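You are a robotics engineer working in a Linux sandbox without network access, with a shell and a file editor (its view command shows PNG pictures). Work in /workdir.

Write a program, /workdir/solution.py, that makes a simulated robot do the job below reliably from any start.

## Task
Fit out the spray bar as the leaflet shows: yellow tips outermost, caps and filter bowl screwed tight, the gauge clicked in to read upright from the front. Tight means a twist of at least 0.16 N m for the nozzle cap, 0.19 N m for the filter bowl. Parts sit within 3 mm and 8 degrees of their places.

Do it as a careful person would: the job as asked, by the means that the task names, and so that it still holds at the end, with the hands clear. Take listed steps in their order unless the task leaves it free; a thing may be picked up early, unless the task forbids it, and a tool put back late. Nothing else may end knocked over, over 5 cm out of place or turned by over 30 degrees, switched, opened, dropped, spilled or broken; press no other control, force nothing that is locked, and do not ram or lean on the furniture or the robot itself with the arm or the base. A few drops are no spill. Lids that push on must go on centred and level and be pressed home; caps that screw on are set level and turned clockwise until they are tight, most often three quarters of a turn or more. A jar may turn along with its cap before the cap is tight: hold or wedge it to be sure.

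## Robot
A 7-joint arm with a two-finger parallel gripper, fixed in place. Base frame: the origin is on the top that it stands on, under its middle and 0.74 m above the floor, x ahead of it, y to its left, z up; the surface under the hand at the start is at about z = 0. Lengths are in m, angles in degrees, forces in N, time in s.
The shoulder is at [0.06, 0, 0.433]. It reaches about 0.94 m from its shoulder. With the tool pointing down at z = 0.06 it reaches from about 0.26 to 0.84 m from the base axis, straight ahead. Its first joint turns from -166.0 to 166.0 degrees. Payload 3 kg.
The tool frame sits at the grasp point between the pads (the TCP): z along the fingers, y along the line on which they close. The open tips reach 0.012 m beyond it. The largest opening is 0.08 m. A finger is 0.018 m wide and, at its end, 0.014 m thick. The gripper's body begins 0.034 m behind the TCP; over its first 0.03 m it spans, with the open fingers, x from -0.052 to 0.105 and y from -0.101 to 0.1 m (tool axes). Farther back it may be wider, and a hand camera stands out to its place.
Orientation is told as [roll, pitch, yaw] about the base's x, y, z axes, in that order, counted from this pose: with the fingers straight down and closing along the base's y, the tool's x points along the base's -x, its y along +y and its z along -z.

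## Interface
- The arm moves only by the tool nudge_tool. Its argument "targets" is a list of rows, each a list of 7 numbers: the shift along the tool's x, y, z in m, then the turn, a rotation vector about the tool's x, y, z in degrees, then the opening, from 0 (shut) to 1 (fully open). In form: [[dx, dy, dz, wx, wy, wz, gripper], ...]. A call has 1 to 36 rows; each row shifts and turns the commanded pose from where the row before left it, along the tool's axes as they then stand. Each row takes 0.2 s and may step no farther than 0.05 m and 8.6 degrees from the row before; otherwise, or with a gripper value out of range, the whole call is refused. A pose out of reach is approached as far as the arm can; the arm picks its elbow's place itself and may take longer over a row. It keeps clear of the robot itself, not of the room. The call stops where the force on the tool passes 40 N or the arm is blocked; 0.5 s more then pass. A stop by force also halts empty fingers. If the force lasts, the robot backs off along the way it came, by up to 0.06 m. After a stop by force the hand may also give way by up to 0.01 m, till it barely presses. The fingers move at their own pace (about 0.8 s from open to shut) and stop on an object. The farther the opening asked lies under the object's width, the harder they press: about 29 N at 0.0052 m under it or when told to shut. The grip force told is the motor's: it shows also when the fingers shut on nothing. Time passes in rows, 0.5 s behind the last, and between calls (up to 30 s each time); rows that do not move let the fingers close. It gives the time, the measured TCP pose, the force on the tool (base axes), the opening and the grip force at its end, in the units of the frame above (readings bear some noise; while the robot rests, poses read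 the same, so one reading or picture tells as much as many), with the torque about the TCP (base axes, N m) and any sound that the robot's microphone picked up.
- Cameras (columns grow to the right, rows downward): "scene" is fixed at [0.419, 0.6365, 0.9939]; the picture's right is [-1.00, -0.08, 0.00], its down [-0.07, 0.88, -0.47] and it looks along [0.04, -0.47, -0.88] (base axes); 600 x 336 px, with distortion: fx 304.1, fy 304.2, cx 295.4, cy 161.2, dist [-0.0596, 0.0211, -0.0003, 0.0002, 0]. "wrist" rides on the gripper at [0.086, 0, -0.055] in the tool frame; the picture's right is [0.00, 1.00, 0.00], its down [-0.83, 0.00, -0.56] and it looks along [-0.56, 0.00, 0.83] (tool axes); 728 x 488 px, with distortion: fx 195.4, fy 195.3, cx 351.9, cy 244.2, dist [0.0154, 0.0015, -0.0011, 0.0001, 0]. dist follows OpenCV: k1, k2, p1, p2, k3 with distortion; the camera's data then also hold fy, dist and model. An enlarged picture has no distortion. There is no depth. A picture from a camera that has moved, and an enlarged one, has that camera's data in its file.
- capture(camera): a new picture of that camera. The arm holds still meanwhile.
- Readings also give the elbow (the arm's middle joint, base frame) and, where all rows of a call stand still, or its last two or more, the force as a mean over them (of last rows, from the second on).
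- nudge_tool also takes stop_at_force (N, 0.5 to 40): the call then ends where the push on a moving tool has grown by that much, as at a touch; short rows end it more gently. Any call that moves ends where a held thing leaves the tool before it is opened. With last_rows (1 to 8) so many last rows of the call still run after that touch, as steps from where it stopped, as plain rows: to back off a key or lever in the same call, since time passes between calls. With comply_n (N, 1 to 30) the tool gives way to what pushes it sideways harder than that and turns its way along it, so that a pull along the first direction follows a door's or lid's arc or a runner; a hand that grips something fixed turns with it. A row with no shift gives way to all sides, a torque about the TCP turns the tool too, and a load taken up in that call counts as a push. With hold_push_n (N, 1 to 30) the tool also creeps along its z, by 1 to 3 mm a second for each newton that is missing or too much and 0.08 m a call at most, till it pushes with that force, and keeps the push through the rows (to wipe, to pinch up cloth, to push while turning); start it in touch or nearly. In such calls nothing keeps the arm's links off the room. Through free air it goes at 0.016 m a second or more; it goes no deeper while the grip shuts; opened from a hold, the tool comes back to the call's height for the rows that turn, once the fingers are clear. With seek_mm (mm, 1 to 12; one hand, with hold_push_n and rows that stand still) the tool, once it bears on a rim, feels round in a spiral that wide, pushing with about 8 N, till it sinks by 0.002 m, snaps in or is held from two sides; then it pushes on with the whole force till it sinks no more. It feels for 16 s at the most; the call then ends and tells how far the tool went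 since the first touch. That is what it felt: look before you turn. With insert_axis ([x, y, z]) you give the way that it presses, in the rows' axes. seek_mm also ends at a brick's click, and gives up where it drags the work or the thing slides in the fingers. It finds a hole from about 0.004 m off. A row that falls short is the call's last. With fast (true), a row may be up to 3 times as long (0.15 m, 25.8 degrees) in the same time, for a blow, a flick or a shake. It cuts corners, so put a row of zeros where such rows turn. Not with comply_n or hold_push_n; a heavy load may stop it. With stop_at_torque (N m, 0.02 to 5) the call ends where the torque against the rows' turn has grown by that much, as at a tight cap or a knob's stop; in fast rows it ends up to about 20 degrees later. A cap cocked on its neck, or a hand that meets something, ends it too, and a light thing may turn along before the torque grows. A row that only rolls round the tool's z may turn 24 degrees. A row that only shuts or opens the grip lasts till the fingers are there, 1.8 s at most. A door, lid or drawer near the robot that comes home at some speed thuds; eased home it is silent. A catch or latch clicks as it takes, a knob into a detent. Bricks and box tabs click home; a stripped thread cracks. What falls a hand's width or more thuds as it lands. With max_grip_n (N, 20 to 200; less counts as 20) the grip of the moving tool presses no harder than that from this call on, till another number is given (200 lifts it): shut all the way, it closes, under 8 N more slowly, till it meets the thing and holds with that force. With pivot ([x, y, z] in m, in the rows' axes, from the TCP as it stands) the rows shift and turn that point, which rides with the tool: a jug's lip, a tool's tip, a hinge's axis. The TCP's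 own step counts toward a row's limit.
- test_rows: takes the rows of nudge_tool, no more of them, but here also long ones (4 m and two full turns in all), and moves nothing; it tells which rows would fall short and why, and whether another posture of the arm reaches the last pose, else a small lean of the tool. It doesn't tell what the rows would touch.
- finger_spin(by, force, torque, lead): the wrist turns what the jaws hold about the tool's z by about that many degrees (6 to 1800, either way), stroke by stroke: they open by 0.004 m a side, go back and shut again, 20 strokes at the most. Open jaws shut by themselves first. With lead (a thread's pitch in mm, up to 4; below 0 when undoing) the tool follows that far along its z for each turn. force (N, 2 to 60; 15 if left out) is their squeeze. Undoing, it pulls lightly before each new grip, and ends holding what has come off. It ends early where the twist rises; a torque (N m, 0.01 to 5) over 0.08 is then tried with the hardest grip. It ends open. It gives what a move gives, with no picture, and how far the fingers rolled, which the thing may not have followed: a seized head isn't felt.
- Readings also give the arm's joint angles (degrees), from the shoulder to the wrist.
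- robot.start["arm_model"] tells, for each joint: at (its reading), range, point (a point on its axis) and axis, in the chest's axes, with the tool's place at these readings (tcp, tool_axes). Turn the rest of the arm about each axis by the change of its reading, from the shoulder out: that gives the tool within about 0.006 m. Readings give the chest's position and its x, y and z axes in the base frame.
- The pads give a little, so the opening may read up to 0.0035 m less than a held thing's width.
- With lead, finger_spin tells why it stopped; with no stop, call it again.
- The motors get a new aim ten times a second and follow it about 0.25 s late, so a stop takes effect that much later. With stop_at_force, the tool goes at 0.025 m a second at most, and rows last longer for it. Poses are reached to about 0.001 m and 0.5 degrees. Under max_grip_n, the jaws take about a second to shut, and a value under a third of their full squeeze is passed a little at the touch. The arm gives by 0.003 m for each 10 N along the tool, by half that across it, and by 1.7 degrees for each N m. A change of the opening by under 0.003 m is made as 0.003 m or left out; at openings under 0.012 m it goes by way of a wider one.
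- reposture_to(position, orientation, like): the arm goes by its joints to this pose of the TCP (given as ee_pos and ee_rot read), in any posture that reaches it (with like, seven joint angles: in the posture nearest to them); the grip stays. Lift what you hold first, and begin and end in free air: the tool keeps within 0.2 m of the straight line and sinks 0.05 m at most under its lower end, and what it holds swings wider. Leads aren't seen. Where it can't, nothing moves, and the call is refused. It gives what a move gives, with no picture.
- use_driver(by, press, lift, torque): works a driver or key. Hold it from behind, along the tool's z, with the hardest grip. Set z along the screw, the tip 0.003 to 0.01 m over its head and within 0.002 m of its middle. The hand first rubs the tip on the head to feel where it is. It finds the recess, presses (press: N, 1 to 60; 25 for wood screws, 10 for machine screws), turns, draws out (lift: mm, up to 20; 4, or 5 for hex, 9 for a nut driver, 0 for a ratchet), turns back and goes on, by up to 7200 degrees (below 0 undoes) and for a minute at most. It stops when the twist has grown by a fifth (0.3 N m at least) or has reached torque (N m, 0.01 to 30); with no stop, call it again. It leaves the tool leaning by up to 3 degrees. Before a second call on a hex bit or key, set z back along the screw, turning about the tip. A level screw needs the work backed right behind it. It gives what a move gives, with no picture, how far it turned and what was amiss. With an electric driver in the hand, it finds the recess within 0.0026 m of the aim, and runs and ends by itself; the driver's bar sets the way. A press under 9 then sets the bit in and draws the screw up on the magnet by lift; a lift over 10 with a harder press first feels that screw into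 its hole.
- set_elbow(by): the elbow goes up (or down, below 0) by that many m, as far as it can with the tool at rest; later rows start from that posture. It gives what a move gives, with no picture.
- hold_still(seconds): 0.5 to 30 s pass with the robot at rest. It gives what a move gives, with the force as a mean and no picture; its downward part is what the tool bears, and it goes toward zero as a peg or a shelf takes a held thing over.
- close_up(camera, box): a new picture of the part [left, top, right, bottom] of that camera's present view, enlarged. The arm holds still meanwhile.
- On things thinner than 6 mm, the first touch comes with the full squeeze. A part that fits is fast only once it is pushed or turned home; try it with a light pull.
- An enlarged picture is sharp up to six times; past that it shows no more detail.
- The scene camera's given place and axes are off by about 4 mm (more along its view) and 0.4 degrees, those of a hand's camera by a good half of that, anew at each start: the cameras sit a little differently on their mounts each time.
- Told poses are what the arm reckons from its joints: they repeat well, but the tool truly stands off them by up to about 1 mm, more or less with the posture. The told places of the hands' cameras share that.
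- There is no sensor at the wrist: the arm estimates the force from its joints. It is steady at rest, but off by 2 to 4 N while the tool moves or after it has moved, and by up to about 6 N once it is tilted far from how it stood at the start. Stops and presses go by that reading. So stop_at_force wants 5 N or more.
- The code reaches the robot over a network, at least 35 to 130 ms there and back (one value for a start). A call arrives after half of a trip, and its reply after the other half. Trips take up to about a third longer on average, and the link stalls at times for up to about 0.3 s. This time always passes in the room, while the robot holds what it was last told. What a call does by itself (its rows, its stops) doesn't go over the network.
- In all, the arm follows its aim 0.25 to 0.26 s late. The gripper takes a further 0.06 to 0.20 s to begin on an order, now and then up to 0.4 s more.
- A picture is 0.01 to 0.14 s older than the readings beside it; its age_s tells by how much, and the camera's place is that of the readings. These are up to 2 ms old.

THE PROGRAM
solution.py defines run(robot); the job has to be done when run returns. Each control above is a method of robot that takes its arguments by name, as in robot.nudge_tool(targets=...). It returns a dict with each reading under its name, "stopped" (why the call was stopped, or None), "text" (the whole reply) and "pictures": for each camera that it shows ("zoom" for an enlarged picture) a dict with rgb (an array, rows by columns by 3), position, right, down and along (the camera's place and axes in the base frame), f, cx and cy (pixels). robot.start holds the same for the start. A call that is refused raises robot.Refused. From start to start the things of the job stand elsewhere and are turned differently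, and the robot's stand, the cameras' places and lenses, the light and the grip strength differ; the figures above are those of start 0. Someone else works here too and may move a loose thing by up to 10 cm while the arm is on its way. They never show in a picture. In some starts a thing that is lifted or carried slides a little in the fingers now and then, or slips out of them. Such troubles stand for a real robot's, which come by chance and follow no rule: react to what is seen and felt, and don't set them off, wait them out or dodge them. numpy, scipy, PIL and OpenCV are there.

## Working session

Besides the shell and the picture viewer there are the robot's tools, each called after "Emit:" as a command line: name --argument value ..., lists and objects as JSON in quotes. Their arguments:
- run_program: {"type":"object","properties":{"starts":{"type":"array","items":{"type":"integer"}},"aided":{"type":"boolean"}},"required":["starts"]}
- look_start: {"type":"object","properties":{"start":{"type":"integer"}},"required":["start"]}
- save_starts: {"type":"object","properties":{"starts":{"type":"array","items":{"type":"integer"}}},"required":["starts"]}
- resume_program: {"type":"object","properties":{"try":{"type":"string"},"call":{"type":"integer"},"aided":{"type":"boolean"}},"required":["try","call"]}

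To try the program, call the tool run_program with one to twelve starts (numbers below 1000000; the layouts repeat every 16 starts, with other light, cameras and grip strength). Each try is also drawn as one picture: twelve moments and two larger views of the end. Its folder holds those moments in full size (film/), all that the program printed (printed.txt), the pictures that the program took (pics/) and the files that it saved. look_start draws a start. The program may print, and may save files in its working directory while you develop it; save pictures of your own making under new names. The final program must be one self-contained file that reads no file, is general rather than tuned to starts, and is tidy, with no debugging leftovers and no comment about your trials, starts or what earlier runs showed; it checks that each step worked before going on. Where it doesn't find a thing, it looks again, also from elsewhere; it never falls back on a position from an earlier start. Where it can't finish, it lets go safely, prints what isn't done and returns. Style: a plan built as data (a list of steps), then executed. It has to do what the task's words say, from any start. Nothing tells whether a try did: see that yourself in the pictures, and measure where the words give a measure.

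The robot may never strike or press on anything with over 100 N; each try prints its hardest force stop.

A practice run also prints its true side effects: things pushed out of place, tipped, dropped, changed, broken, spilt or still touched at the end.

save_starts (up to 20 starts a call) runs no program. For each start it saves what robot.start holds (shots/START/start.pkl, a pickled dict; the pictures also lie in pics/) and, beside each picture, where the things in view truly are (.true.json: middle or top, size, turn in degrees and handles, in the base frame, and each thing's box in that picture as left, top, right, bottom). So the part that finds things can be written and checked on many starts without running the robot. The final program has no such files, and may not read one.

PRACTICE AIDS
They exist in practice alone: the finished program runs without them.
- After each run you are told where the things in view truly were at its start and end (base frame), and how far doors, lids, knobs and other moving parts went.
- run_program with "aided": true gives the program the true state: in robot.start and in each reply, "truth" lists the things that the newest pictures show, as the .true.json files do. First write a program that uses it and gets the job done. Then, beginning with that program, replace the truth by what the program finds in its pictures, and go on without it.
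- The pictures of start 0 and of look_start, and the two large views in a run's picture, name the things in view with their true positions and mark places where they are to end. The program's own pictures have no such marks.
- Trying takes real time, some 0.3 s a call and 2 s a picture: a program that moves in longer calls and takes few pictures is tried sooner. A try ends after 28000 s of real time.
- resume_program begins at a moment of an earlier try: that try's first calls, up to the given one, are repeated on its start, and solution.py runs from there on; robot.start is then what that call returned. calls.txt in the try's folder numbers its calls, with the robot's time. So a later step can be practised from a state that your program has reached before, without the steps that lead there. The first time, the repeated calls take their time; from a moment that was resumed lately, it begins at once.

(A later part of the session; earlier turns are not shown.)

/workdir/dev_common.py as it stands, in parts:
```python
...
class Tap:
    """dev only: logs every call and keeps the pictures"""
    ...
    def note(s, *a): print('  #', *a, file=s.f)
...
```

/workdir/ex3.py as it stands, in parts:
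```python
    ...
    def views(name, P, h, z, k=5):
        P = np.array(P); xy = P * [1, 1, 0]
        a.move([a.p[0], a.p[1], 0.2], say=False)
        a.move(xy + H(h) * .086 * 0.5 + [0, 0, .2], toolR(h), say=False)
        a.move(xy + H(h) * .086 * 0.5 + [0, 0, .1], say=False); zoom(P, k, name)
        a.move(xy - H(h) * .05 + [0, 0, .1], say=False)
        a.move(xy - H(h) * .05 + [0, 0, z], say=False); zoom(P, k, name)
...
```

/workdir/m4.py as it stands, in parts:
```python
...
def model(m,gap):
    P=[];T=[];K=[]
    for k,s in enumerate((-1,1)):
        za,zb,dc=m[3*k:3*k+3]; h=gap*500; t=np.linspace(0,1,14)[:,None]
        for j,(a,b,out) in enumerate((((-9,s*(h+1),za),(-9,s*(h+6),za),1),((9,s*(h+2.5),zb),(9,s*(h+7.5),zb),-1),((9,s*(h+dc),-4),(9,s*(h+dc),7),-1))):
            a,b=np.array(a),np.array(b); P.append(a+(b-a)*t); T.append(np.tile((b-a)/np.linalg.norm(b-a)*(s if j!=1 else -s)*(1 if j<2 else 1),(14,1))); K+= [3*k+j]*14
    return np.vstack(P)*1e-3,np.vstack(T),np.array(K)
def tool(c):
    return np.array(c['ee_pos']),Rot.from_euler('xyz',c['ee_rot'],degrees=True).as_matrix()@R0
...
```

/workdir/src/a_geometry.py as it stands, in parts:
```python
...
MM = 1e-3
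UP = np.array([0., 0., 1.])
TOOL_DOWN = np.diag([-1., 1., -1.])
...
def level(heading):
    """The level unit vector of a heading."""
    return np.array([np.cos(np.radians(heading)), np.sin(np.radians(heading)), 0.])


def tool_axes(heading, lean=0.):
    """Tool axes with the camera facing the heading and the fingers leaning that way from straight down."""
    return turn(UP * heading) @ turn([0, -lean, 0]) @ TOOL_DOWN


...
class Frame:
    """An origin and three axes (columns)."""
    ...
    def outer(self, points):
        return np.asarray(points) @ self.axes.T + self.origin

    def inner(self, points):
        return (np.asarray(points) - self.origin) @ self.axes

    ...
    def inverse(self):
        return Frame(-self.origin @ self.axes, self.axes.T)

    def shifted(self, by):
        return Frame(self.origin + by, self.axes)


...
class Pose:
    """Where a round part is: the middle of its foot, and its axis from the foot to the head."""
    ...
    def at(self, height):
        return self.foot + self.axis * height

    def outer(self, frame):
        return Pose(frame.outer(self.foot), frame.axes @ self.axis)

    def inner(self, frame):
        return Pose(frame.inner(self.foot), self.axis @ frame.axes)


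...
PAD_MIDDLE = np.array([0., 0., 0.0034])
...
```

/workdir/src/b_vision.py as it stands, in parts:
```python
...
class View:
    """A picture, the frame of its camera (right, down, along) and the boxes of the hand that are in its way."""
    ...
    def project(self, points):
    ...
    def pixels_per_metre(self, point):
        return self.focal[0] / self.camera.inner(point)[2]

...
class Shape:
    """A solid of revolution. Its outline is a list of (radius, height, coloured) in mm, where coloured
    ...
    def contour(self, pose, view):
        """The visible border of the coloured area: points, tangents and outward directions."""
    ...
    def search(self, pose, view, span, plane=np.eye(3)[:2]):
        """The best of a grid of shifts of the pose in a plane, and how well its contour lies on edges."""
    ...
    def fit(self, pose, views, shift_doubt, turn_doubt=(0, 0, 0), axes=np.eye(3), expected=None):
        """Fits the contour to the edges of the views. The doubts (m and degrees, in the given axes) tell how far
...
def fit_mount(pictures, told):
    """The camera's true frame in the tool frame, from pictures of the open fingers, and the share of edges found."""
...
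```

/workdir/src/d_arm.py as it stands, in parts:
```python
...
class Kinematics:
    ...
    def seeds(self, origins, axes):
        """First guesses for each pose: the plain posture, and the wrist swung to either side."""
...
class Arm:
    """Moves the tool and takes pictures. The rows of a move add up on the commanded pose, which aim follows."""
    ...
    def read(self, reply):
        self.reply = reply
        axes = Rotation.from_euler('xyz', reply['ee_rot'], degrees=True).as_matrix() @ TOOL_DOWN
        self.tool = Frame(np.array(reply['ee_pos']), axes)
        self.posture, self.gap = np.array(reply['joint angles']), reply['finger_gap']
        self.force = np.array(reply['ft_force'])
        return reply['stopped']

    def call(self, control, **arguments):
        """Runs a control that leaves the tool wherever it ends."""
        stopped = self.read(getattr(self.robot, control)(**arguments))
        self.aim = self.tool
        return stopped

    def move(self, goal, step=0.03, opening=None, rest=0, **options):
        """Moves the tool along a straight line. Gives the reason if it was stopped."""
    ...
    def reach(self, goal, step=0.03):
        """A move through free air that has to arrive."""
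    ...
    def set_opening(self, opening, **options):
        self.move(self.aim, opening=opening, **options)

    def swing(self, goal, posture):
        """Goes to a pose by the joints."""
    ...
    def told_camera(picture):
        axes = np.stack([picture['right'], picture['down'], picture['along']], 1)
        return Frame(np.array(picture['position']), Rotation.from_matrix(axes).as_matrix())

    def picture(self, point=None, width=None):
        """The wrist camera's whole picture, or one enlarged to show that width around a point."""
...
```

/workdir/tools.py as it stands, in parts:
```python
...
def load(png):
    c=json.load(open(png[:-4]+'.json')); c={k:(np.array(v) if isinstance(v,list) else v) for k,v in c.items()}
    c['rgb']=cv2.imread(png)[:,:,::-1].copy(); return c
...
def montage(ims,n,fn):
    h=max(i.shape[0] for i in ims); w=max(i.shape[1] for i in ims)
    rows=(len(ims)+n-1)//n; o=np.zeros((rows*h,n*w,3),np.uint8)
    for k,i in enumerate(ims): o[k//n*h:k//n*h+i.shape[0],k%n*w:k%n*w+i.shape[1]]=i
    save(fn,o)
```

Emit:
run_program --starts '[0,1,2,3,4,5,6,7]' --aided true

```text
start 0: the program ran to its end; ended at 15 s after 15 calls; force stops 0; side effects: none; picture: runs/008_start0/film.png
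truly, at the start (base frame, m): nozzle strainer middle [0.378, 0.166, 0.022], turned 48.0 degrees; nozzle seal middle [0.687, 0.286, 0.017], turned -135.0 degrees; nozzle strainer middle [0.605, 0.024, 0.022], turned 160.0 degrees; nozzle seal middle [0.655, 0.254, 0.017], turned -135.0 degrees; blue spray tip middle [0.196, -0.266, 0.011], turned 174.0 degrees; nozzle strainer middle [0.388, 0.233, 0.022], turned 172.0 degrees; nozzle seal middle [0.623, 0.222, 0.017], turned -135.0 degrees; blue spray tip middle [0.175, -0.215, 0.011], turned -165.0 degrees; nozzle strainer middle [0.829, 0.14, 0.022], turned 47.0 degrees; nozzle seal middle [0.591, 0.19, 0.017], turned -135.0 degrees; yellow spray tip middle [0.056, -0.241, 0.011], turned -132.0 degrees; filter element middle [0.548, 0.387, 0.028], turned -129.0 degrees; nozzle cap middle [0.24, -0.226, 0.014], turned -151.0 degrees; nozzle cap middle [0.14, -0.313, 0.014], turned -141.0 degrees; nozzle cap middle [0.372, -0.352, 0.014], turned -138.0 degrees; nozzle cap middle [0.294, -0.308, 0.014], turned 63.0 degrees
truly, at the end (base frame, m): nozzle strainer middle [0.378, 0.166, 0.022], turned 48.0 degrees; nozzle seal middle [0.687, 0.286, 0.017], turned -135.0 degrees; nozzle strainer middle [0.605, 0.024, 0.022], turned 160.0 degrees; nozzle seal middle [0.655, 0.254, 0.017], turned -135.0 degrees; blue spray tip middle [0.196, -0.266, 0.011], turned 174.0 degrees; nozzle strainer middle [0.388, 0.233, 0.022], turned 172.0 degrees; nozzle seal middle [0.623, 0.222, 0.017], turned -135.0 degrees; blue spray tip middle [0.175, -0.215, 0.011], turned -165.0 degrees; nozzle strainer middle [0.829, 0.14, 0.022], turned 47.0 degrees; nozzle seal middle [0.591, 0.19, 0.017], turned -135.0 degrees; filter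 element middle [0.548, 0.387, 0.028], turned -129.0 degrees; nozzle cap middle [0.24, -0.226, 0.014], turned -151.0 degrees; nozzle cap middle [0.14, -0.313, 0.014], turned -141.0 degrees; nozzle cap middle [0.372, -0.352, 0.014], turned -138.0 degrees; nozzle cap middle [0.294, -0.308, 0.014], turned 63.0 degrees; filter bowl middle [0.347, 0.087, 0.023], turned 11.0 degrees

start 1: the program ran to its end; ended at 14 s after 15 calls; force stops 0; side effects: none; picture: runs/008_start1/film.png
truly, at the start (base frame, m): nozzle strainer middle [0.747, -0.488, 0.022], turned -161.0 degrees; nozzle seal middle [0.787, -0.284, 0.017], turned 180.0 degrees; yellow spray tip middle [0.146, -0.166, 0.011], turned -109.0 degrees; nozzle strainer middle [0.733, -0.197, 0.022], turned -104.0 degrees; nozzle seal middle [0.742, -0.284, 0.017], turned 180.0 degrees; blue spray tip middle [-0.067, -0.384, 0.011], turned -167.0 degrees; nozzle strainer middle [0.565, -0.183, 0.022], turned -172.0 degrees; nozzle seal middle [0.697, -0.284, 0.017], turned 180.0 degrees; blue spray tip middle [0.123, -0.223, 0.011], turned -152.0 degrees; nozzle strainer middle [0.321, -0.205, 0.022], turned 72.0 degrees; nozzle seal middle [0.652, -0.284, 0.017], turned 180.0 degrees; yellow spray tip middle [0.093, -0.4, 0.011], turned 179.0 degrees; filter element middle [0.602, -0.348, 0.028], turned -172.0 degrees; nozzle cap middle [0.178, -0.47, 0.014], turned -168.0 degrees; nozzle cap middle [-0.008, -0.317, 0.014], turned 74.0 degrees; nozzle cap middle [0.105, -0.325, 0.014], turned -168.0 degrees
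truly, at the end (base frame, m): yellow spray tip middle [0.146, -0.166, 0.011], turned -109.0 degrees; nozzle strainer middle [0.733, -0.197, 0.022], turned -104.0 degrees; blue spray tip middle [-0.067, -0.384, 0.011], turned -167.0 degrees; nozzle strainer middle [0.565, -0.183, 0.022], turned -172.0 degrees; blue spray tip middle [0.123, -0.223, 0.011], turned -152.0 degrees; nozzle strainer middle [0.321, -0.205, 0.022], turned 72.0 degrees; yellow spray tip middle [0.093, -0.4, 0.011], turned 179.0 degrees; filter element middle [0.602, -0.348, 0.028], turned -172.0 degrees; nozzle cap middle [0.178, -0.47, 0.014], turned -168.0 degrees; nozzle cap middle [-0.008, -0.317, 0.014], turned 74.0 degrees; nozzle cap middle [0.105, -0.325, 0.014], turned -168.0 degrees; nozzle cap middle [0.028, -0.483, 0.014], turned -143.0 degrees; filter bowl middle [0.424, -0.172, 0.023], turned -97.0 degrees; pressure gauge middle [0.225, -0.19, 0.031], turned 180.0 degrees

start 2: the program ran to its end; ended at 14 s after 15 calls; force stops 0; side effects: none; picture: runs/008_start2/film.png
truly, at the start (base frame, m): nozzle strainer middle [0.431, 0.41, 0.022], turned 102.0 degrees; yellow spray tip middle [0.155, 0.063, 0.011], turned -98.0 degrees; nozzle strainer middle [0.391, 0.467, 0.022], turned -6.0 degrees; blue spray tip middle [0.144, -0.17, 0.011], turned -87.0 degrees; nozzle strainer middle [0.202, 0.737, 0.022], turned 171.0 degrees; blue spray tip middle [0.387, 0.111, 0.011], turned -71.0 degrees; nozzle strainer middle [0.222, 0.278, 0.022], turned 155.0 degrees; yellow spray tip middle [0.26, -0.07, 0.011], turned -80.0 degrees; filter element middle [0.396, 0.303, 0.028], turned -81.0 degrees; nozzle cap middle [0.461, -0.003, 0.014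], turned -86.0 degrees; nozzle cap middle [0.209, -0.103, 0.014], turned -92.0 degrees; nozzle cap middle [0.337, 0.02, 0.014], turned -60.0 degrees; nozzle cap middle [0.345, -0.087, 0.014], turned -72.0 degrees; filter bowl middle [0.193, 0.517, 0.023], turned -121.0 degrees; pressure gauge middle [0.19, 0.125, 0.031], turned -90.0 degrees
truly, at the end (base frame, m): nozzle strainer middle [0.431, 0.41, 0.022], turned 102.0 degrees; nozzle seal middle [0.284, 0.687, 0.017], turned -90.0 degrees; yellow spray tip middle [0.155, 0.063, 0.011], turned -98.0 degrees; nozzle strainer middle [0.391, 0.467, 0.022], turned -6.0 degrees; nozzle seal middle [0.284, 0.642, 0.017], turned -90.0 degrees; blue spray tip middle [0.144, -0.17, 0.011], turned -87.0 degrees; nozzle strainer middle [0.202, 0.737, 0.022], turned 171.0 degrees; nozzle seal middle [0.284, 0.597, 0.017], turned -90.0 degrees; blue spray tip middle [0.387, 0.111, 0.011], turned -71.0 degrees; nozzle strainer middle [0.222, 0.278, 0.022], turned 155.0 degrees; nozzle seal middle [0.284, 0.552, 0.017], turned -90.0 degrees; yellow spray tip middle [0.26, -0.07, 0.011], turned -80.0 degrees; filter element middle [0.396, 0.303, 0.028], turned -81.0 degrees; nozzle cap middle [0.461, -0.003, 0.014], turned -86.0 degrees; nozzle cap middle [0.209, -0.103, 0.014], turned -92.0 degrees; nozzle cap middle [0.337, 0.02, 0.014], turned -60.0 degrees

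start 3: the program ran to its end; ended at 14 s after 15 calls; force stops 0; side effects: none; picture: runs/008_start3/film.png
truly, at the start (base frame, m): nozzle strainer middle [0.817, -0.384, 0.022], turned 32.0 degrees; yellow spray tip middle [0.125, -0.167, 0.011], turned -180.0 degrees; nozzle strainer middle [0.701, -0.162, 0.022], turned -108.0 degrees; nozzle seal middle [0.742, -0.284, 0.017], turned 180.0 degrees; blue spray tip middle [-0.06, -0.257, 0.011], turned -176.0 degrees; nozzle strainer middle [0.446, -0.413, 0.022], turned 14.0 degrees; nozzle seal middle [0.697, -0.284, 0.017], turned 180.0 degrees; blue spray tip middle [0.166, -0.206, 0.011], turned -158.0 degrees; nozzle strainer middle [0.552, -0.395, 0.022], turned -100.0 degrees; nozzle seal middle [0.652, -0.284, 0.017], turned 180.0 degrees; yellow spray tip middle [0.023, -0.238, 0.011], turned -178.0 degrees; filter element middle [0.875, -0.185, 0.028], turned -18.0 degrees; nozzle cap middle [0.075, -0.215, 0.014], turned -164.0 degrees; nozzle cap middle [-0.001, -0.325, 0.014], turned 168.0 degrees; nozzle cap middle [0.124, -0.389, 0.014], turned -10.0 degrees; nozzle cap middle [0.064, -0.318, 0.014], turned -15.0 degrees
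truly, at the end (base frame, m): nozzle strainer middle [0.817, -0.384, 0.022], turned 32.0 degrees; yellow spray tip middle [0.125, -0.167, 0.011], turned -180.0 degrees; nozzle strainer middle [0.701, -0.162, 0.022], turned -108.0 degrees; blue spray tip middle [-0.06, -0.257, 0.011], turned -176.0 degrees; nozzle strainer middle [0.446, -0.413, 0.022], turned 14.0 degrees; blue spray tip middle [0.166, -0.206, 0.011], turned -158.0 degrees; nozzle strainer middle [0.552, -0.395, 0.022], turned -100.0 degrees; yellow spray tip middle [0.023, -0.238, 0.011], turned -178.0 degrees; filter element middle [0.875, -0.185, 0.028], turned -18.0 degrees; nozzle cap middle [0.075, -0.215, 0.014], turned -164.0 degrees; nozzle cap middle [-0.001, -0.325, 0.014], turned 168.0 degrees; nozzle cap middle [0.124, -0.389, 0.014], turned -10.0 degrees; nozzle cap middle [0.064, -0.318, 0.014], turned -15.0 degrees; filter bowl middle [0.411, -0.171, 0.023], turned -87.0 degrees; pressure gauge middle [0.225, -0.19, 0.031], turned 180.0 degrees

start 4: the program ran to its end; ended at 14 s after 15 calls; force stops 0; side effects: none; picture: runs/008_start4/film.png
truly, at the start (base frame, m): nozzle strainer middle [0.384, 0.24, 0.022], turned -65.0 degrees; yellow spray tip middle [0.399, -0.219, 0.011], turned -125.0 degrees; nozzle strainer middle [0.381, 0.414, 0.022], turned 19.0 degrees; nozzle seal middle [0.284, 0.442, 0.017], turned -90.0 degrees; blue spray tip middle [0.332, -0.25, 0.011], turned -81.0 degrees; nozzle strainer middle [0.332, 0.234, 0.026], turned -70.0 degrees; nozzle seal middle [0.284, 0.397, 0.017], turned -90.0 degrees; nozzle strainer middle [0.187, 0.052, 0.022], turned 114.0 degrees; nozzle seal middle [0.284, 0.353, 0.017], turned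 -90.0 degrees; yellow spray tip middle [0.259, -0.298, 0.011], turned -93.0 degrees; filter element middle [0.111, 0.379, 0.028], turned -6.0 degrees; nozzle cap middle [0.328, -0.168, 0.014], turned -96.0 degrees; nozzle cap middle [0.401, -0.135, 0.014], turned -94.0 degrees; nozzle cap middle [0.345, -0.301, 0.014], turned -4.0 degrees; filter bowl middle [0.204, 0.14, 0.023], turned 0.0 degrees; leaflet middle [0.52, 0.122, 0.133], turned -90.0 degrees
truly, at the end (base frame, m): nozzle strainer middle [0.384, 0.24, 0.022], turned -65.0 degrees; nozzle seal middle [0.284, 0.487, 0.017], turned -90.0 degrees; nozzle strainer middle [0.381, 0.414, 0.022], turned 19.0 degrees; nozzle seal middle [0.284, 0.442, 0.017], turned -90.0 degrees; nozzle strainer middle [0.332, 0.234, 0.026], turned -70.0 degrees; nozzle seal middle [0.284, 0.397, 0.017], turned -90.0 degrees; nozzle strainer middle [0.187, 0.052, 0.022], turned 114.0 degrees; nozzle seal middle [0.284, 0.353, 0.017], turned -90.0 degrees; filter element middle [0.111, 0.379, 0.028], turned -6.0 degrees; nozzle cap middle [0.401, -0.135, 0.014], turned -94.0 degrees; filter bowl middle [0.204, 0.14, 0.023], turned 0.0 degrees; pressure gauge middle [0.19, -0.075, 0.031], turned -90.0 degrees; leaflet middle [0.52, 0.122, 0.133], turned -90.0 degrees

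start 5: the program ran to its end; ended at 14 s after 15 calls; force stops 0; side effects: none; picture: runs/008_start5/film.png
truly, at the start (base frame, m): nozzle strainer middle [0.468, 0.178, 0.022], turned 28.0 degrees; nozzle seal middle [0.687, 0.285, 0.017], turned -135.0 degrees; yellow spray tip middle [0.169, -0.242, 0.011], turned 84.0 degrees; nozzle strainer middle [0.766, 0.133, 0.022], turned -17.0 degrees; nozzle seal middle [0.655, 0.253, 0.017], turned -135.0 degrees; blue spray tip middle [0.229, -0.336, 0.011], turned 62.0 degrees; nozzle strainer middle [0.637, 0.081, 0.022], turned -52.0 degrees; nozzle seal middle [0.623, 0.222, 0.017], turned -135.0 degrees; blue spray tip middle [0.384, -0.179, 0.011], turned -23.0 degrees; nozzle strainer middle [0.478, -0.075, 0.022], turned 14.0 degrees; nozzle seal middle [0.591, 0.19, 0.017], turned -135.0 degrees; yellow spray tip middle [0.17, -0.133, 0.011], turned -97.0 degrees; filter element middle [0.538, 0.232, 0.028], turned -57.0 degrees; nozzle cap middle [0.133, -0.187, 0.014], turned -137.0 degrees; nozzle cap middle [0.238, -0.238, 0.014], turned -134.0 degrees; nozzle cap middle [0.302, -0.276, 0.014], turned -140.0 degrees
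truly, at the end (base frame, m): nozzle strainer middle [0.468, 0.178, 0.022], turned 28.0 degrees; yellow spray tip middle [0.169, -0.242, 0.011], turned 84.0 degrees; nozzle strainer middle [0.766, 0.133, 0.022], turned -17.0 degrees; nozzle seal middle [0.655, 0.253, 0.017], turned -135.0 degrees; blue spray tip middle [0.229, -0.336, 0.011], turned 62.0 degrees; nozzle strainer middle [0.637, 0.081, 0.022], turned -52.0 degrees; nozzle seal middle [0.623, 0.222, 0.017], turned -135.0 degrees; blue spray tip middle [0.384, -0.179, 0.011], turned -23.0 degrees; nozzle strainer middle [0.478, -0.075, 0.022], turned 14.0 degrees; nozzle seal middle [0.591, 0.19, 0.017], turned -135.0 degrees; yellow spray tip middle [0.17, -0.133, 0.011], turned -97.0 degrees; filter element middle [0.538, 0.232, 0.028], turned -57.0 degrees; nozzle cap middle [0.133, -0.187, 0.014], turned -137.0 degrees; nozzle cap middle [0.238, -0.238, 0.014], turned -134.0 degrees; nozzle cap middle [0.302, -0.276, 0.014], turned -140.0 degrees; nozzle cap middle [0.309, -0.398, 0.014], turned -147.0 degrees

start 6: the program ran to its end; ended at 15 s after 15 calls; force stops 0; side effects: none; picture: runs/008_start6/film.png
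truly, at the start (base frame, m): nozzle strainer middle [0.547, 0.234, 0.022], turned 130.0 degrees; nozzle seal middle [0.687, 0.285, 0.017], turned -135.0 degrees; yellow spray tip middle [0.195, -0.272, 0.011], turned -142.0 degrees; nozzle strainer middle [0.643, 0.073, 0.022], turned -176.0 degrees; nozzle seal middle [0.655, 0.253, 0.017], turned -135.0 degrees; blue spray tip middle [0.195, -0.345, 0.011], turned -145.0 degrees; nozzle strainer middle [0.761, 0.134, 0.022], turned -120.0 degrees; nozzle seal middle [0.623, 0.222, 0.017], turned -135.0 degrees; blue spray tip middle [0.222, -0.235, 0.011], turned 138.0 degrees; nozzle strainer middle [0.46, 0.295, 0.022], turned -17.0 degrees; nozzle seal middle [0.591, 0.19, 0.017], turned -135.0 degrees; yellow spray tip middle [0.08, -0.258, 0.011], turned 71.0 degrees; filter element middle [0.788, 0.342, 0.028], turned 129.0 degrees; nozzle cap middle [0.167, -0.136, 0.014], turned -112.0 degrees; nozzle cap middle [0.1, -0.197, 0.014], turned -157.0 degrees; nozzle cap middle [0.307, -0.229, 0.014], turned -134.0 degrees
truly, at the end (base frame, m): nozzle strainer middle [0.547, 0.234, 0.022], turned 130.0 degrees; yellow spray tip middle [0.195, -0.272, 0.011], turned -142.0 degrees; nozzle strainer middle [0.643, 0.073, 0.022], turned -176.0 degrees; blue spray tip middle [0.195, -0.345, 0.011], turned -145.0 degrees; nozzle strainer middle [0.761, 0.134, 0.022], turned -120.0 degrees; nozzle seal middle [0.623, 0.222, 0.017], turned -135.0 degrees; blue spray tip middle [0.222, -0.235, 0.011], turned 138.0 degrees; nozzle strainer middle [0.46, 0.295, 0.022], turned -17.0 degrees; nozzle seal middle [0.591, 0.19, 0.017], turned -135.0 degrees; yellow spray tip middle [0.08, -0.258, 0.011], turned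 71.0 degrees; nozzle cap middle [0.167, -0.136, 0.014], turned -112.0 degrees; nozzle cap middle [0.1, -0.197, 0.014], turned -157.0 degrees; nozzle cap middle [0.307, -0.229, 0.014], turned -134.0 degrees; nozzle cap middle [0.251, -0.319, 0.014], turned 163.0 degrees; filter bowl middle [0.368, 0.103, 0.023], turned 84.0 degrees; pressure gauge middle [0.223, -0.046, 0.031], turned -135.0 degrees

start 7: the program ran to its end; ended at 14 s after 15 calls; force stops 0; side effects: none; picture: runs/008_start7/film.png
truly, at the start (base frame, m): nozzle strainer middle [0.282, 0.757, 0.022], turned 68.0 degrees; nozzle seal middle [0.284, 0.687, 0.017], turned -90.0 degrees; yellow spray tip middle [0.171, 0.033, 0.011], turned -118.0 degrees; nozzle strainer middle [0.224, 0.543, 0.022], turned -135.0 degrees; nozzle seal middle [0.284, 0.642, 0.017], turned -90.0 degrees; blue spray tip middle [0.192, -0.175, 0.011], turned -81.0 degrees; nozzle strainer middle [0.092, 0.506, 0.022], turned 153.0 degrees; nozzle seal middle [0.284, 0.597, 0.017], turned -90.0 degrees; blue spray tip middle [0.282, 0.05, 0.011], turned -71.0 degrees; nozzle strainer middle [0.198, 0.251, 0.022], turned -19.0 degrees; nozzle seal middle [0.284, 0.552, 0.017], turned -90.0 degrees; yellow spray tip middle [0.28, 0.0, 0.011], turned -76.0 degrees; filter element middle [0.396, 0.284, 0.028], turned 153.0 degrees; nozzle cap middle [0.336, 0.036, 0.014], turned -115.0 degrees; nozzle cap middle [0.315, -0.055, 0.014], turned -88.0 degrees; nozzle cap middle [0.46, 0.05, 0.014], turned -89.0 degrees
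truly, at the end (base frame, m): yellow spray tip middle [0.171, 0.033, 0.011], turned -118.0 degrees; blue spray tip middle [0.192, -0.175, 0.011], turned -81.0 degrees; blue spray tip middle [0.282, 0.05, 0.011], turned -71.0 degrees; yellow spray tip middle [0.28, 0.0, 0.011], turned -76.0 degrees; nozzle cap middle [0.336, 0.036, 0.014], turned -115.0 degrees; nozzle cap middle [0.315, -0.055, 0.014], turned -88.0 degrees; nozzle cap middle [0.46, 0.05, 0.014], turned -89.0 degrees; nozzle cap middle [0.487, -0.071, 0.014], turned -13.0 degrees
```

```bash
cd /workdir && cat runs/008_start0/log.txt | cut -c1-260 && cat > lib.py <<'E'
import glob
for _f in sorted(glob.glob('/workdir/src/*.py')): exec(compile(open(_f).read(), _f, 'exec'))
from tools import save, montage
import pickle, json, time
E
cat > t1.py <<'E'
from lib import *
o=pickle.load(open('runs/008_start0/out.pkl','rb'))
montage([p['rgb'] for p in o['wide']]+[o['fingers'][1]['rgb']],2,'v/a.png')
for s in range(8):
    o=pickle.load(open(f'runs/008_start{s}/out.pkl','rb')); told=Frame(**o['told'])
    t=time.time(); m,q=fit_mount(o['fingers'],told); t=time.time()-t
    print(s,np.round((m.origin-told.origin)*1e3,2),round(q,2),round(t,1),[ (np.round((r[0].origin-m.origin)*1e3,2).tolist(),round(r[1],2)) for r in [fit_mount([p],told) for p in o['fingers']]])
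E
python t1.py
```

```text
1 reposture_to {'position': [0.24, -0.312, 0.36], 'orientation': [0.0, 15.0, -60.0], 'like': [-60.02, -18.576, -0.01, 147.335, -0.001, 66.234, 0.001]} -> 2.2 [0.2396, -0.3116, 0.3595] [-0.1, 15.1, -60.0] F [-0.4, 2.0, -0.8] T [-0.11, -0.05, 0.1] gap 0.0801 0.0
3 capture
5 close_up
  # [ 0.08534339 -0.00025467 -0.05465475] [ 0.08592148 -0.00039819 -0.05435063]
6 reposture_to {'position': [0.42, 0.0, 0.36], 'orientation': [0.0, 15.0, 0.0], 'like': [-0.02, -18.576, -0.01, 147.335, -0.001, 66.234, 0.001]} -> 7.3 [0.4198, 0.0005, 0.3598] [-0.1, 15.2, 0.1] F [-0.5, 2.8, -1.0] T [-0.35, -0.07, 0.12] gap 0.0801 0.1    [-0.
8 capture
10 close_up
  # [ 0.08550453 -0.0004     -0.05459144] [ 0.08592148 -0.00039819 -0.05435063]
11 reposture_to {'position': [0.24, 0.312, 0.36], 'orientation': [-0.0, 15.0, 60.0], 'like': [59.98, -18.576, -0.01, 147.335, -0.001, 66.234, 0.001]} -> 12.4 [0.2397, 0.3124, 0.3599] [-0.1, 14.7, 60.2] F [-0.6, 1.0, -1.5] T [0.04, -0.12, 0.04] gap 0.0801 0.0  
13 capture
15 close_up
  # [ 8.59205889e-02 -1.32654695e-06 -5.42518423e-02] [ 0.08592148 -0.00039819 -0.05435063]
0 [-1.32  0.18 -0.54] 0.94 0.8 [([-0.01, 0.01, -0.0], np.float64(0.98)), ([0.0, 0.0, 0.02], np.float64(1.0)), ([-0.0, 0.01, -0.03], np.float64(0.83))]
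1 [-0.61 -3.52  0.  ] 0.98 0.8 [([-0.03, 0.02, 0.0], np.float64(0.96)), ([0.01, 0.0, -0.02], np.float64(1.0)), ([0.01, -0.01, 0.03], np.float64(1.0))]
2 [-1.54 -1.34  1.1 ] 0.85 0.8 [([-0.08, -0.11, -0.16], np.float64(0.67)), ([0.01, 0.09, 0.03], np.float64(0.94)), ([0.07, 0.02, 0.02], np.float64(0.93))]
3 [-1.34 -1.56 -0.12] 1.0 0.8 [([-0.01, -0.0, 0.01], np.float64(0.99)), ([0.01, 0.01, -0.02], np.float64(1.0)), ([0.0, -0.01, 0.01], np.float64(1.0))]
4 [0.63 2.26 2.09] 0.88 0.8 [([-0.04, -0.04, -0.19], np.float64(0.67)), ([0.04, 0.03, 0.03], np.float64(0.96)), ([-0.01, -0.01, -0.02], np.float64(1.0))]
5 [-1.59 -0.02  0.98] 0.99 0.8 [([-0.0, 0.0, -0.05], np.float64(0.99)), ([-0.01, 0.03, 0.01], np.float64(0.98)), ([0.0, -0.03, 0.04], np.float64(1.0))]
6 [ 0.38 -0.89 -3.77] 0.87 0.8 [([-0.02, 0.05, -0.07], np.float64(0.83)), ([-0.01, 0.03, 0.01], np.float64(0.92)), ([0.03, -0.1, 0.09], np.float64(1.0))]
7 [-6.55  2.83  5.53] 0.87 0.8 [([-0.0, 0.02, -0.02], np.float64(0.96)), ([0.02, 0.0, 0.01], np.float64(0.99)), ([-0.01, -0.0, 0.32], np.float64(0.65))]
```

View /workdir/v/a.png

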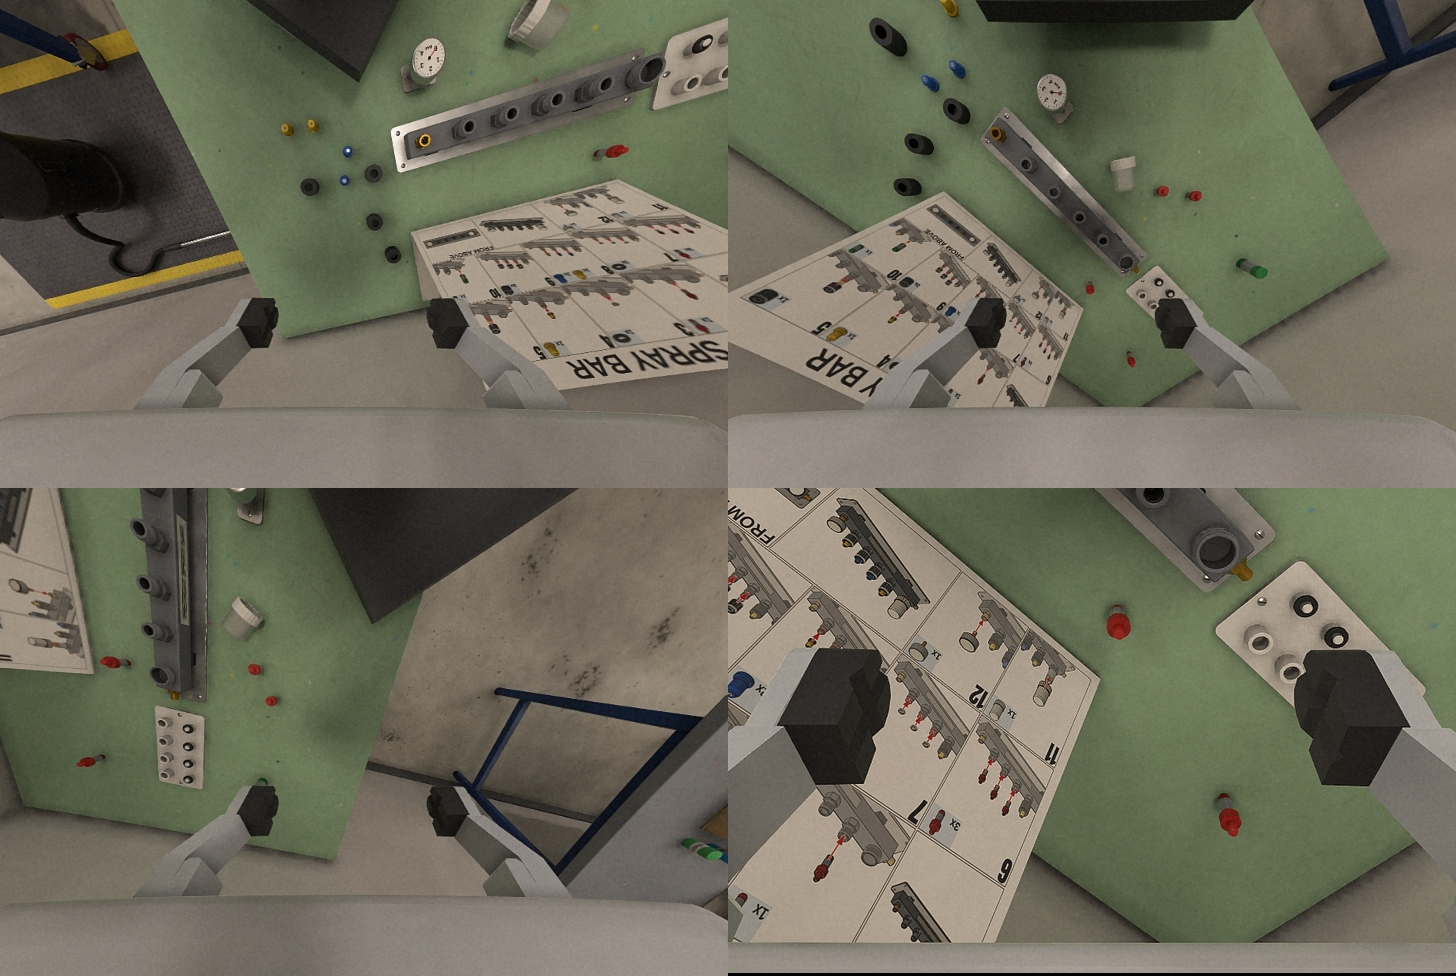

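```bash
cd /workdir && cat > t2.py <<'E'
from lib import *
for s in (0,1):
    o=pickle.load(open(f'runs/008_start{s}/out.pkl','rb'))
    for w,f in zip(o['wide'],o['fingers']):
        print(np.round((np.array(w['position'])-f['position'])*1e3,2), w['position'], w['along'], w.get('age_s'))
print({k:v for k,v in w.items() if k!='rgb'}); print({k:v for k,v in f.items() if k!='rgb'})
for s in (0,1):
    L=pickle.load(open(f'runs/006_start{s}/log.pkl','rb'))
    print([ (i,p['name']) for i,p in enumerate(L)])
print(L[0].keys())
E
python t2.py; cat runs/008_start0/log.txt | sed -n 5p | cut -c200-600
```

```text
[0. 0. 0.] [ 0.2054 -0.2527  0.4346] [ 0.1642 -0.2854 -0.9443] 0.045
[0.  0.  0.1] [ 3.516e-01 -3.000e-04  4.350e-01] [ 0.3259 -0.0018 -0.9455] 0.03
[0. 0. 0.] [0.2056 0.252  0.4343] [ 0.1665  0.287  -0.9434] 0.032
[0. 0. 0.] [ 0.2051 -0.2525  0.4344] [ 0.163  -0.2875 -0.9438] 0.026
[0. 0. 0.] [ 3.506e-01 -2.000e-04  4.343e-01] [ 3.301e-01 -1.000e-04 -9.440e-01] 0.031
[0. 0. 0.] [0.2047 0.2522 0.4347] [ 0.1652  0.2811 -0.9453] 0.019
{'position': array([0.2047, 0.2522, 0.4347]), 'right': array([-0.8639,  0.5037, -0.0012]), 'down': array([0.4759, 0.8168, 0.3261]), 'along': array([ 0.1652,  0.2811, -0.9453]), 'f': 195.4, 'cx': 351.9, 'cy': 244.2, 'fy': 195.3, 'dist': array([ 0.0154,  0.0015, -0.0011,  0.0001,  0.    ]), 'model': 'radial', 'age_s': 0.019}
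{'position': array([0.2047, 0.2522, 0.4347]), 'right': array([-0.8639,  0.5037, -0.0012]), 'down': array([0.4759, 0.8168, 0.326 ]), 'along': array([ 0.1652,  0.281 , -0.9453]), 'f': 534.3, 'cx': 363.7, 'cy': 14.2, 'age_s': 0.044}
[(0, 'fingers'), (1, 'fingers'), (2, 'fingers'), (3, 'fingers'), (4, 'strainer'), (5, 'strainer'), (6, 'element'), (7, 'element'), (8, 'seal'), (9, 'tray'), (10, 'seal'), (11, 'tray'), (12, 'neck'), (13, 'port'), (14, 'coupler'), (15, 'neck'), (16, 'port'), (17, 'coupler'), (18, 'neck'), (19, 'port'), (20, 'coupler'), (21, 'neck'), (22, 'port'), (23, 'neck'), (24, 'port'), (25, 'bowl'), (26, 'bowl')]
[(0, 'fingers'), (1, 'tip'), (2, 'tip'), (3, 'cap'), (4, 'cap'), (5, 'gauge')]
dict_keys(['position', 'right', 'down', 'along', 'f', 'cx', 'cy', 'age_s', 'rgb', 'name', 'ee_pos', 'ee_rot', 'q', 'gap', 'P'])
0.5, 2.8, -1.0] T [-0.35, -0.07, 0.12] gap 0.0801 0.1    [-0.3, -18.4, 0.4, 147.2, 0.0, 66.5, 0.0]
```

```bash
cd /workdir && cat > t3.py <<'E'
from lib import *
SH=dict(
 strainer=Shape('red',[(0,0,0),(5.5,0,1),(6.5,1.5,1),(6.5,6,1),(6.5,20,0),(6.5,24,1),(10.5,24,1),(10.5,33,1),(5.2,33,1),(5.2,41.5,1),(4.2,43,1),(0,43,1)]),
 element=Shape('green',[(0,0,0),(13,0,1),(13,12,1),(13,42,0),(13,56,1),(0,56,1)]),
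 seal=Shape('dark',[(5.7,0,0),(10.5,0,1),(10.5,4,1),(5.7,4,1),(5.7,0,1)]),
 tip=Shape('yellow',[(0,0,0),(10.5,0,1),(10.5,4,1),(8,4,1),(7.8,17.5,1),(5,22,1),(0,22,1)]),
 cap=Shape('dark',[(0,0,0),(16.7,0,1),(16.7,28,1),(0,28,1)]),
)
def draw(pic,view,shape,pose,col=(255,255,0)):
    im=pic['rgb'].copy(); pts,_,_=shape.contour(pose,view)
    c=view.project(pose.at(shape.height/2)); S=int(max(shape.height,2*shape.radius)*view.pixels_per_metre(pose.foot)*0.8)
    k=360/(2*S); M=np.array([[k,0,180-k*c[0]],[0,k,180-k*c[1]]]); im=cv2.warpAffine(im,M,(360,360),flags=cv2.INTER_CUBIC)
    for p in view.project(pts): cv2.circle(im,(int((p[0]*k+M[0,2])*16),int((p[1]*k+M[1,2])*16)),12,col,-1,cv2.LINE_AA,4)
    return im
if __name__=='__main__':
  ims=[]
  for s,err in ((0,(-1.32,.18,-.54)),(1,(-.61,-3.52,0))):
    L=pickle.load(open(f'runs/006_start{s}/log.pkl','rb'))
    for p in L:
        if p['name'] not in SH: continue
        sh=SH[p['name']]; R=Rotation.from_euler('xyz',p['ee_rot'],degrees=True).as_matrix()@TOOL_DOWN
        cam=Arm.told_camera(p).shifted(R@np.array(err)*MM); v=View(p,cam)
        z=0.015 if p['name']=='seal' else 0
        pose=Pose(np.r_[p['P'][:2],z]+[.004,-.003,0],UP)
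        t=time.time(); po,sc=sh.search(pose,v,0.015); po,q=sh.fit(po,[v],(.003,.003,.0005)); t=time.time()-t
        print(p['name'],np.round((po.foot-np.r_[p['P'][:2],z])*1e3,2),round(sc,2),round(q,2),round(t,2))
        ims.append(draw(p,v,sh,po))
  montage(ims,4,'v/a.png')
E
python t3.py
```

```text
strainer [ 0.68  0.29 -0.58] 0.84 0.93 0.02
strainer [ 2.86 -0.65 -0.08] 0.74 0.72 0.03
element [ 0.11  1.75 -1.21] 0.4 0.49 0.02
element [ 3.87  3.7  -1.16] 0.39 0.49 0.02
seal [ 2.78 -2.07 -1.06] 0.46 0.57 0.03
seal [ 1.53 -0.02 -0.29] 0.78 0.78 0.03
tip [ 1.496e+01 -1.263e+01  1.000e-02] 0.07 0.04 0.02
tip [ 1.58e+01 -2.05e+00 -1.00e-02] 0.11 0.1 0.02
cap [-0.65  0.9  -0.16] 0.53 0.55 0.02
cap [-0.61  2.3  -0.39] 0.62 0.61 0.02
```

View /workdir/v/a.png

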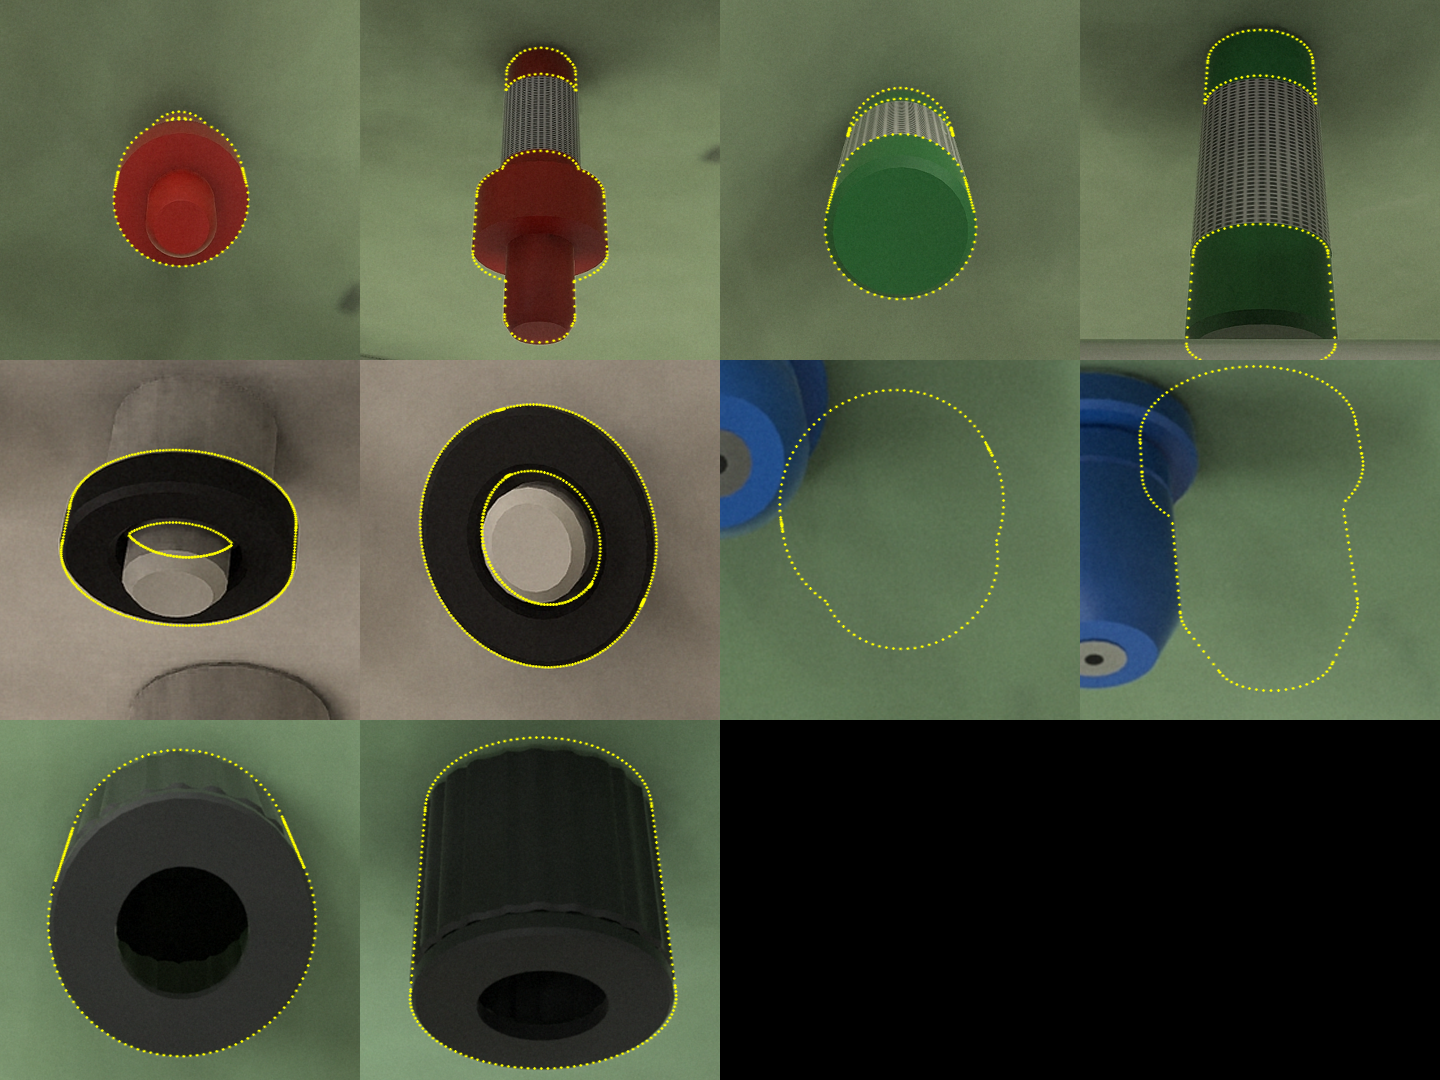

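```bash
cd /workdir
cat > exbase.py <<'E'
SH=dict(
 strainer=Shape('red',[(0,0,0),(5.5,0,1),(6.5,1.5,1),(6.5,6,1),(6.5,20,0),(6.5,24,1),(10.5,24,1),(10.5,33,1),(5.2,33,1),(5.2,41.5,1),(4.2,43,1),(0,43,1)]),
 knob=Shape('red',[(0,24,0),(10.5,24,1),(10.5,33,1),(5.2,33,1),(5.2,41.5,1),(4.2,43,1),(0,43,1)]),
 element=Shape('green',[(0,0,0),(13,0,1),(13,12,1),(13,42,0),(13,54.5,1),(11.5,56,1),(0,56,1)]),
 seal=Shape('dark',[(0,0,0),(10.5,0,1),(10.5,4,1),(0,4,1)]),
 yellow=Shape('yellow',[(0,0,0),(10.5,0,1),(10.5,4,1),(8,4,1),(7.8,17.5,1),(5,22,1),(0,22,1)]),
 blue=Shape('blue',[(0,0,0),(10.5,0,1),(10.5,4,1),(8,4,1),(7.8,17.5,1),(5,22,1),(0,22,1)]),
 cap=Shape('dark',[(0,0,0),(16.5,0,1),(16.7,26.5,1),(15.5,28,1),(0,28,1)]),
 bore=Shape('dark',[(0,0,0),(7.05,0,1)]), neck=Shape('dark',[(0,0,0),(14,0,1)]), coupler=Shape('dark',[(0,0,0),(5.35,0,1)]),
)
class Ex:
    def __init__(s, robot):
        s.r = Tap(robot); s.arm = Arm(s.r); s.views = []; s.note = s.r.note
    def calibrate(s):
        pics = []
        for az in (-20, 0):
            s.go(Frame(s.arm.model.shoulder * (1, 1, 0) + level(az) * 0.36 + UP * 0.34, tool_axes(az, -15)))
            pics.append(s.arm.picture(s.arm.tool.origin, 0.085))
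        s.arm.mount, q = fit_mount(pics, s.arm.told_mount); s.note('mount', s.arm.mount.origin, s.arm.mount.axes.tolist(), s.arm.told_mount.origin, q)
    def go(s, goal):
        m = s.arm.model
        q, ok = m.inverse(goal.origin[None], goal.axes[None], m.seeds(goal.origin[None], goal.axes[None])[:, 0])
        s.arm.swing(goal, q[0])
    def over(s, goal, z=0.17):
        a = s.arm
        if a.aim.origin[2] < z - .002: a.reach(Frame(np.r_[a.aim.origin[:2], z], a.aim.axes))
        s.go(Frame(np.r_[goal.origin[:2], max(z, goal.origin[2])], goal.axes)); a.reach(goal)
    def look(s, name, point=None, width=None, **kw):
        keep = s.arm.picture; got = []
        s.arm.picture = lambda *a: got.append(keep(*a)) or got[0]
        v = s.arm.look(point, width); del s.arm.picture
        s.views.append(dict(name=name, pic=got[0], camera=v.camera.__dict__, tool=v.tool.__dict__, gap=s.arm.gap, point=point, call=s.r.n, **kw)); s.save()
        return v
    def save(s): _pickle.dump(s.views, open('views.pkl', 'wb'))
    def find(s, kind, pose, span=0.008, zd=0.0004):
        sh = SH[kind]; v = s.look(kind, pose.at(sh.height / 2), max(sh.height, 2 * sh.radius) + 0.035)
        p, sc = sh.search(pose, v, span); p, q = sh.fit(p, [v], (.003, .003, zd))
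        s.views[-1]['pose'] = p.__dict__
        s.note('find', kind, np.round(p.foot * 1e3, 2), 'moved', np.round((p.foot - pose.foot) * 1e3, 2), round(sc, 2), round(q, 2)); return p
    def inhand(s, kind, held):
        sh = SH[kind]; pose = held.outer(s.arm.tool); v = s.look(kind + '_held', pose.at(sh.height / 2), max(sh.height, 2 * sh.radius) + 0.03)
        pose = held.outer(v.tool)
        p, q = sh.fit(pose, [v], (.002, .0003, .002), (.5, 4, .5), v.tool.axes); s.views[-1]['pose'] = p.__dict__
        h = p.inner(v.tool); s.note('inhand', kind, np.round(h.foot * 1e3, 2), np.round(np.degrees(h.axis), 1), 'planned', np.round(held.foot * 1e3, 2), round(q, 2)); return h
    def pick(s, kind, pose, height, heading, lean=0, close=0., width=None, **kw):
        a = s.arm; R = tool_axes(heading, lean); sh = SH[kind]
        grasp = lambda p: Frame(p.at(height) - R @ PAD_MIDDLE, R)
        a.opening = (width or 2 * sh.radius) + 0.014
        s.over(grasp(pose).shifted(UP * 0.045)); pose = s.find(kind, pose)
        a.reach(grasp(pose).shifted(UP * 0.02)); a.reach(grasp(pose), 0.01)
        a.set_opening(close, **kw); held = pose.inner(a.tool)
        a.reach(a.aim.shifted(UP * 0.03), 0.01); a.reach(a.aim.shifted(UP * 0.04))
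        return held
    def bring(s, held, foot, heading, lean=0):
        R = tool_axes(heading, lean); return Frame(foot - R @ held.foot, R)
E
cat > ex6.py <<'E'
def run(robot):
    e = Ex(robot); a = e.arm; e.calibrate()
    port = Pose(np.array([.4686, .0449, .0733]), UP); H = 6
    held = e.pick('strainer', Pose(np.array([.378, .166, 0]), UP), .0335, 28)
    held = e.inhand('strainer', held)
    e.over(e.bring(held, port.foot + UP * .02, H)); port = e.find('bore', port); held = e.inhand('strainer', held)
    xy = port.foot * (1, 1, 0)
    a.reach(e.bring(held, xy + UP * .079, H), .01); e.look('pre', port.foot, .06)
    a.move(e.bring(held, xy + UP * .046, H), .003, stop_at_force=6); e.note('foot', held.outer(a.tool).foot); e.look('in', port.foot, .06)
    a.set_opening(.034); a.reach(a.aim.shifted(UP * .03), .01); e.find('knob', Pose(xy + UP * .05, UP), zd=.003)
    # seal
    held = e.pick('seal', Pose(np.array([.591, .190, .015]), UP), .0076, 45, close=.0195)
    held = e.inhand('seal', held)
    e.over(e.bring(held, xy + UP * .11, H)); k = e.find('knob', Pose(xy + UP * .05, UP)); held = e.inhand('seal', held)
    xy = k.foot * (1, 1, 0)
    a.reach(e.bring(held, xy + UP * .098, H), .01); e.look('pre', xy + UP * .09, .05)
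    a.move(e.bring(held, xy + UP * .081, H), .003, stop_at_force=6); e.note('foot', held.outer(a.tool).foot); e.look('in', xy + UP * .085, .05)
    a.set_opening(.034); a.reach(a.aim.shifted(UP * .03), .01); e.look('seated', xy + UP * .085, .05)
    # tip
    held = e.pick('yellow', Pose(np.array([.056, -.241, 0]), UP), .014, -80)
    held = e.inhand('yellow', held)
    e.over(e.bring(held, xy + UP * .11, H)); held = e.inhand('yellow', held)
    a.reach(e.bring(held, xy + UP * .098, H), .01); e.look('pre', xy + UP * .09, .05)
    a.move(e.bring(held, xy + UP * .083, H), .003, stop_at_force=6); e.note('foot', held.outer(a.tool).foot); e.look('in', xy + UP * .09, .05)
    a.set_opening(.034); a.reach(a.aim.shifted(UP * .03), .01); e.find('yellow', Pose(xy + UP * .087, UP), zd=.003)
    # cap
    held = e.pick('cap', Pose(np.array([.294, -.308, 0]), UP), .017, -50)
    held = e.inhand('cap', held)
    e.over(e.bring(held, xy + UP * .125, H), .19); k = e.find('yellow', Pose(xy + UP * .087, UP)); held = e.inhand('cap', held)
    xy = k.foot * (1, 1, 0)
    a.reach(e.bring(held, xy + UP * .113, H), .01); e.look('pre', xy + UP * .1, .06)
    a.move(e.bring(held, xy + UP * .060, H), .003, stop_at_force=6); e.note('foot', held.outer(a.tool).foot); e.look('in', xy + UP * .085, .06)
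    for i in range(2):
        a.call('finger_spin', by=900, force=15, torque=.24, lead=3); e.note(a.reply['text']); e.look('spun', xy + UP * .085, .06)
    a.opening = a.gap; a.set_opening(.048); a.reach(a.aim.shifted(UP * .04), .01); e.find('cap', Pose(xy + UP * .067, UP), zd=.003); e.save()
E
cat > mk.sh <<'E'
#!/bin/sh
# exploration build: mk.sh exN.py
cat src/a_geometry.py src/b_vision.py src/d_arm.py dev_common.py exbase.py "$@" > solution.py
E
chmod +x mk.sh; ./mk.sh ex6.py
```

```text
(no output)
```

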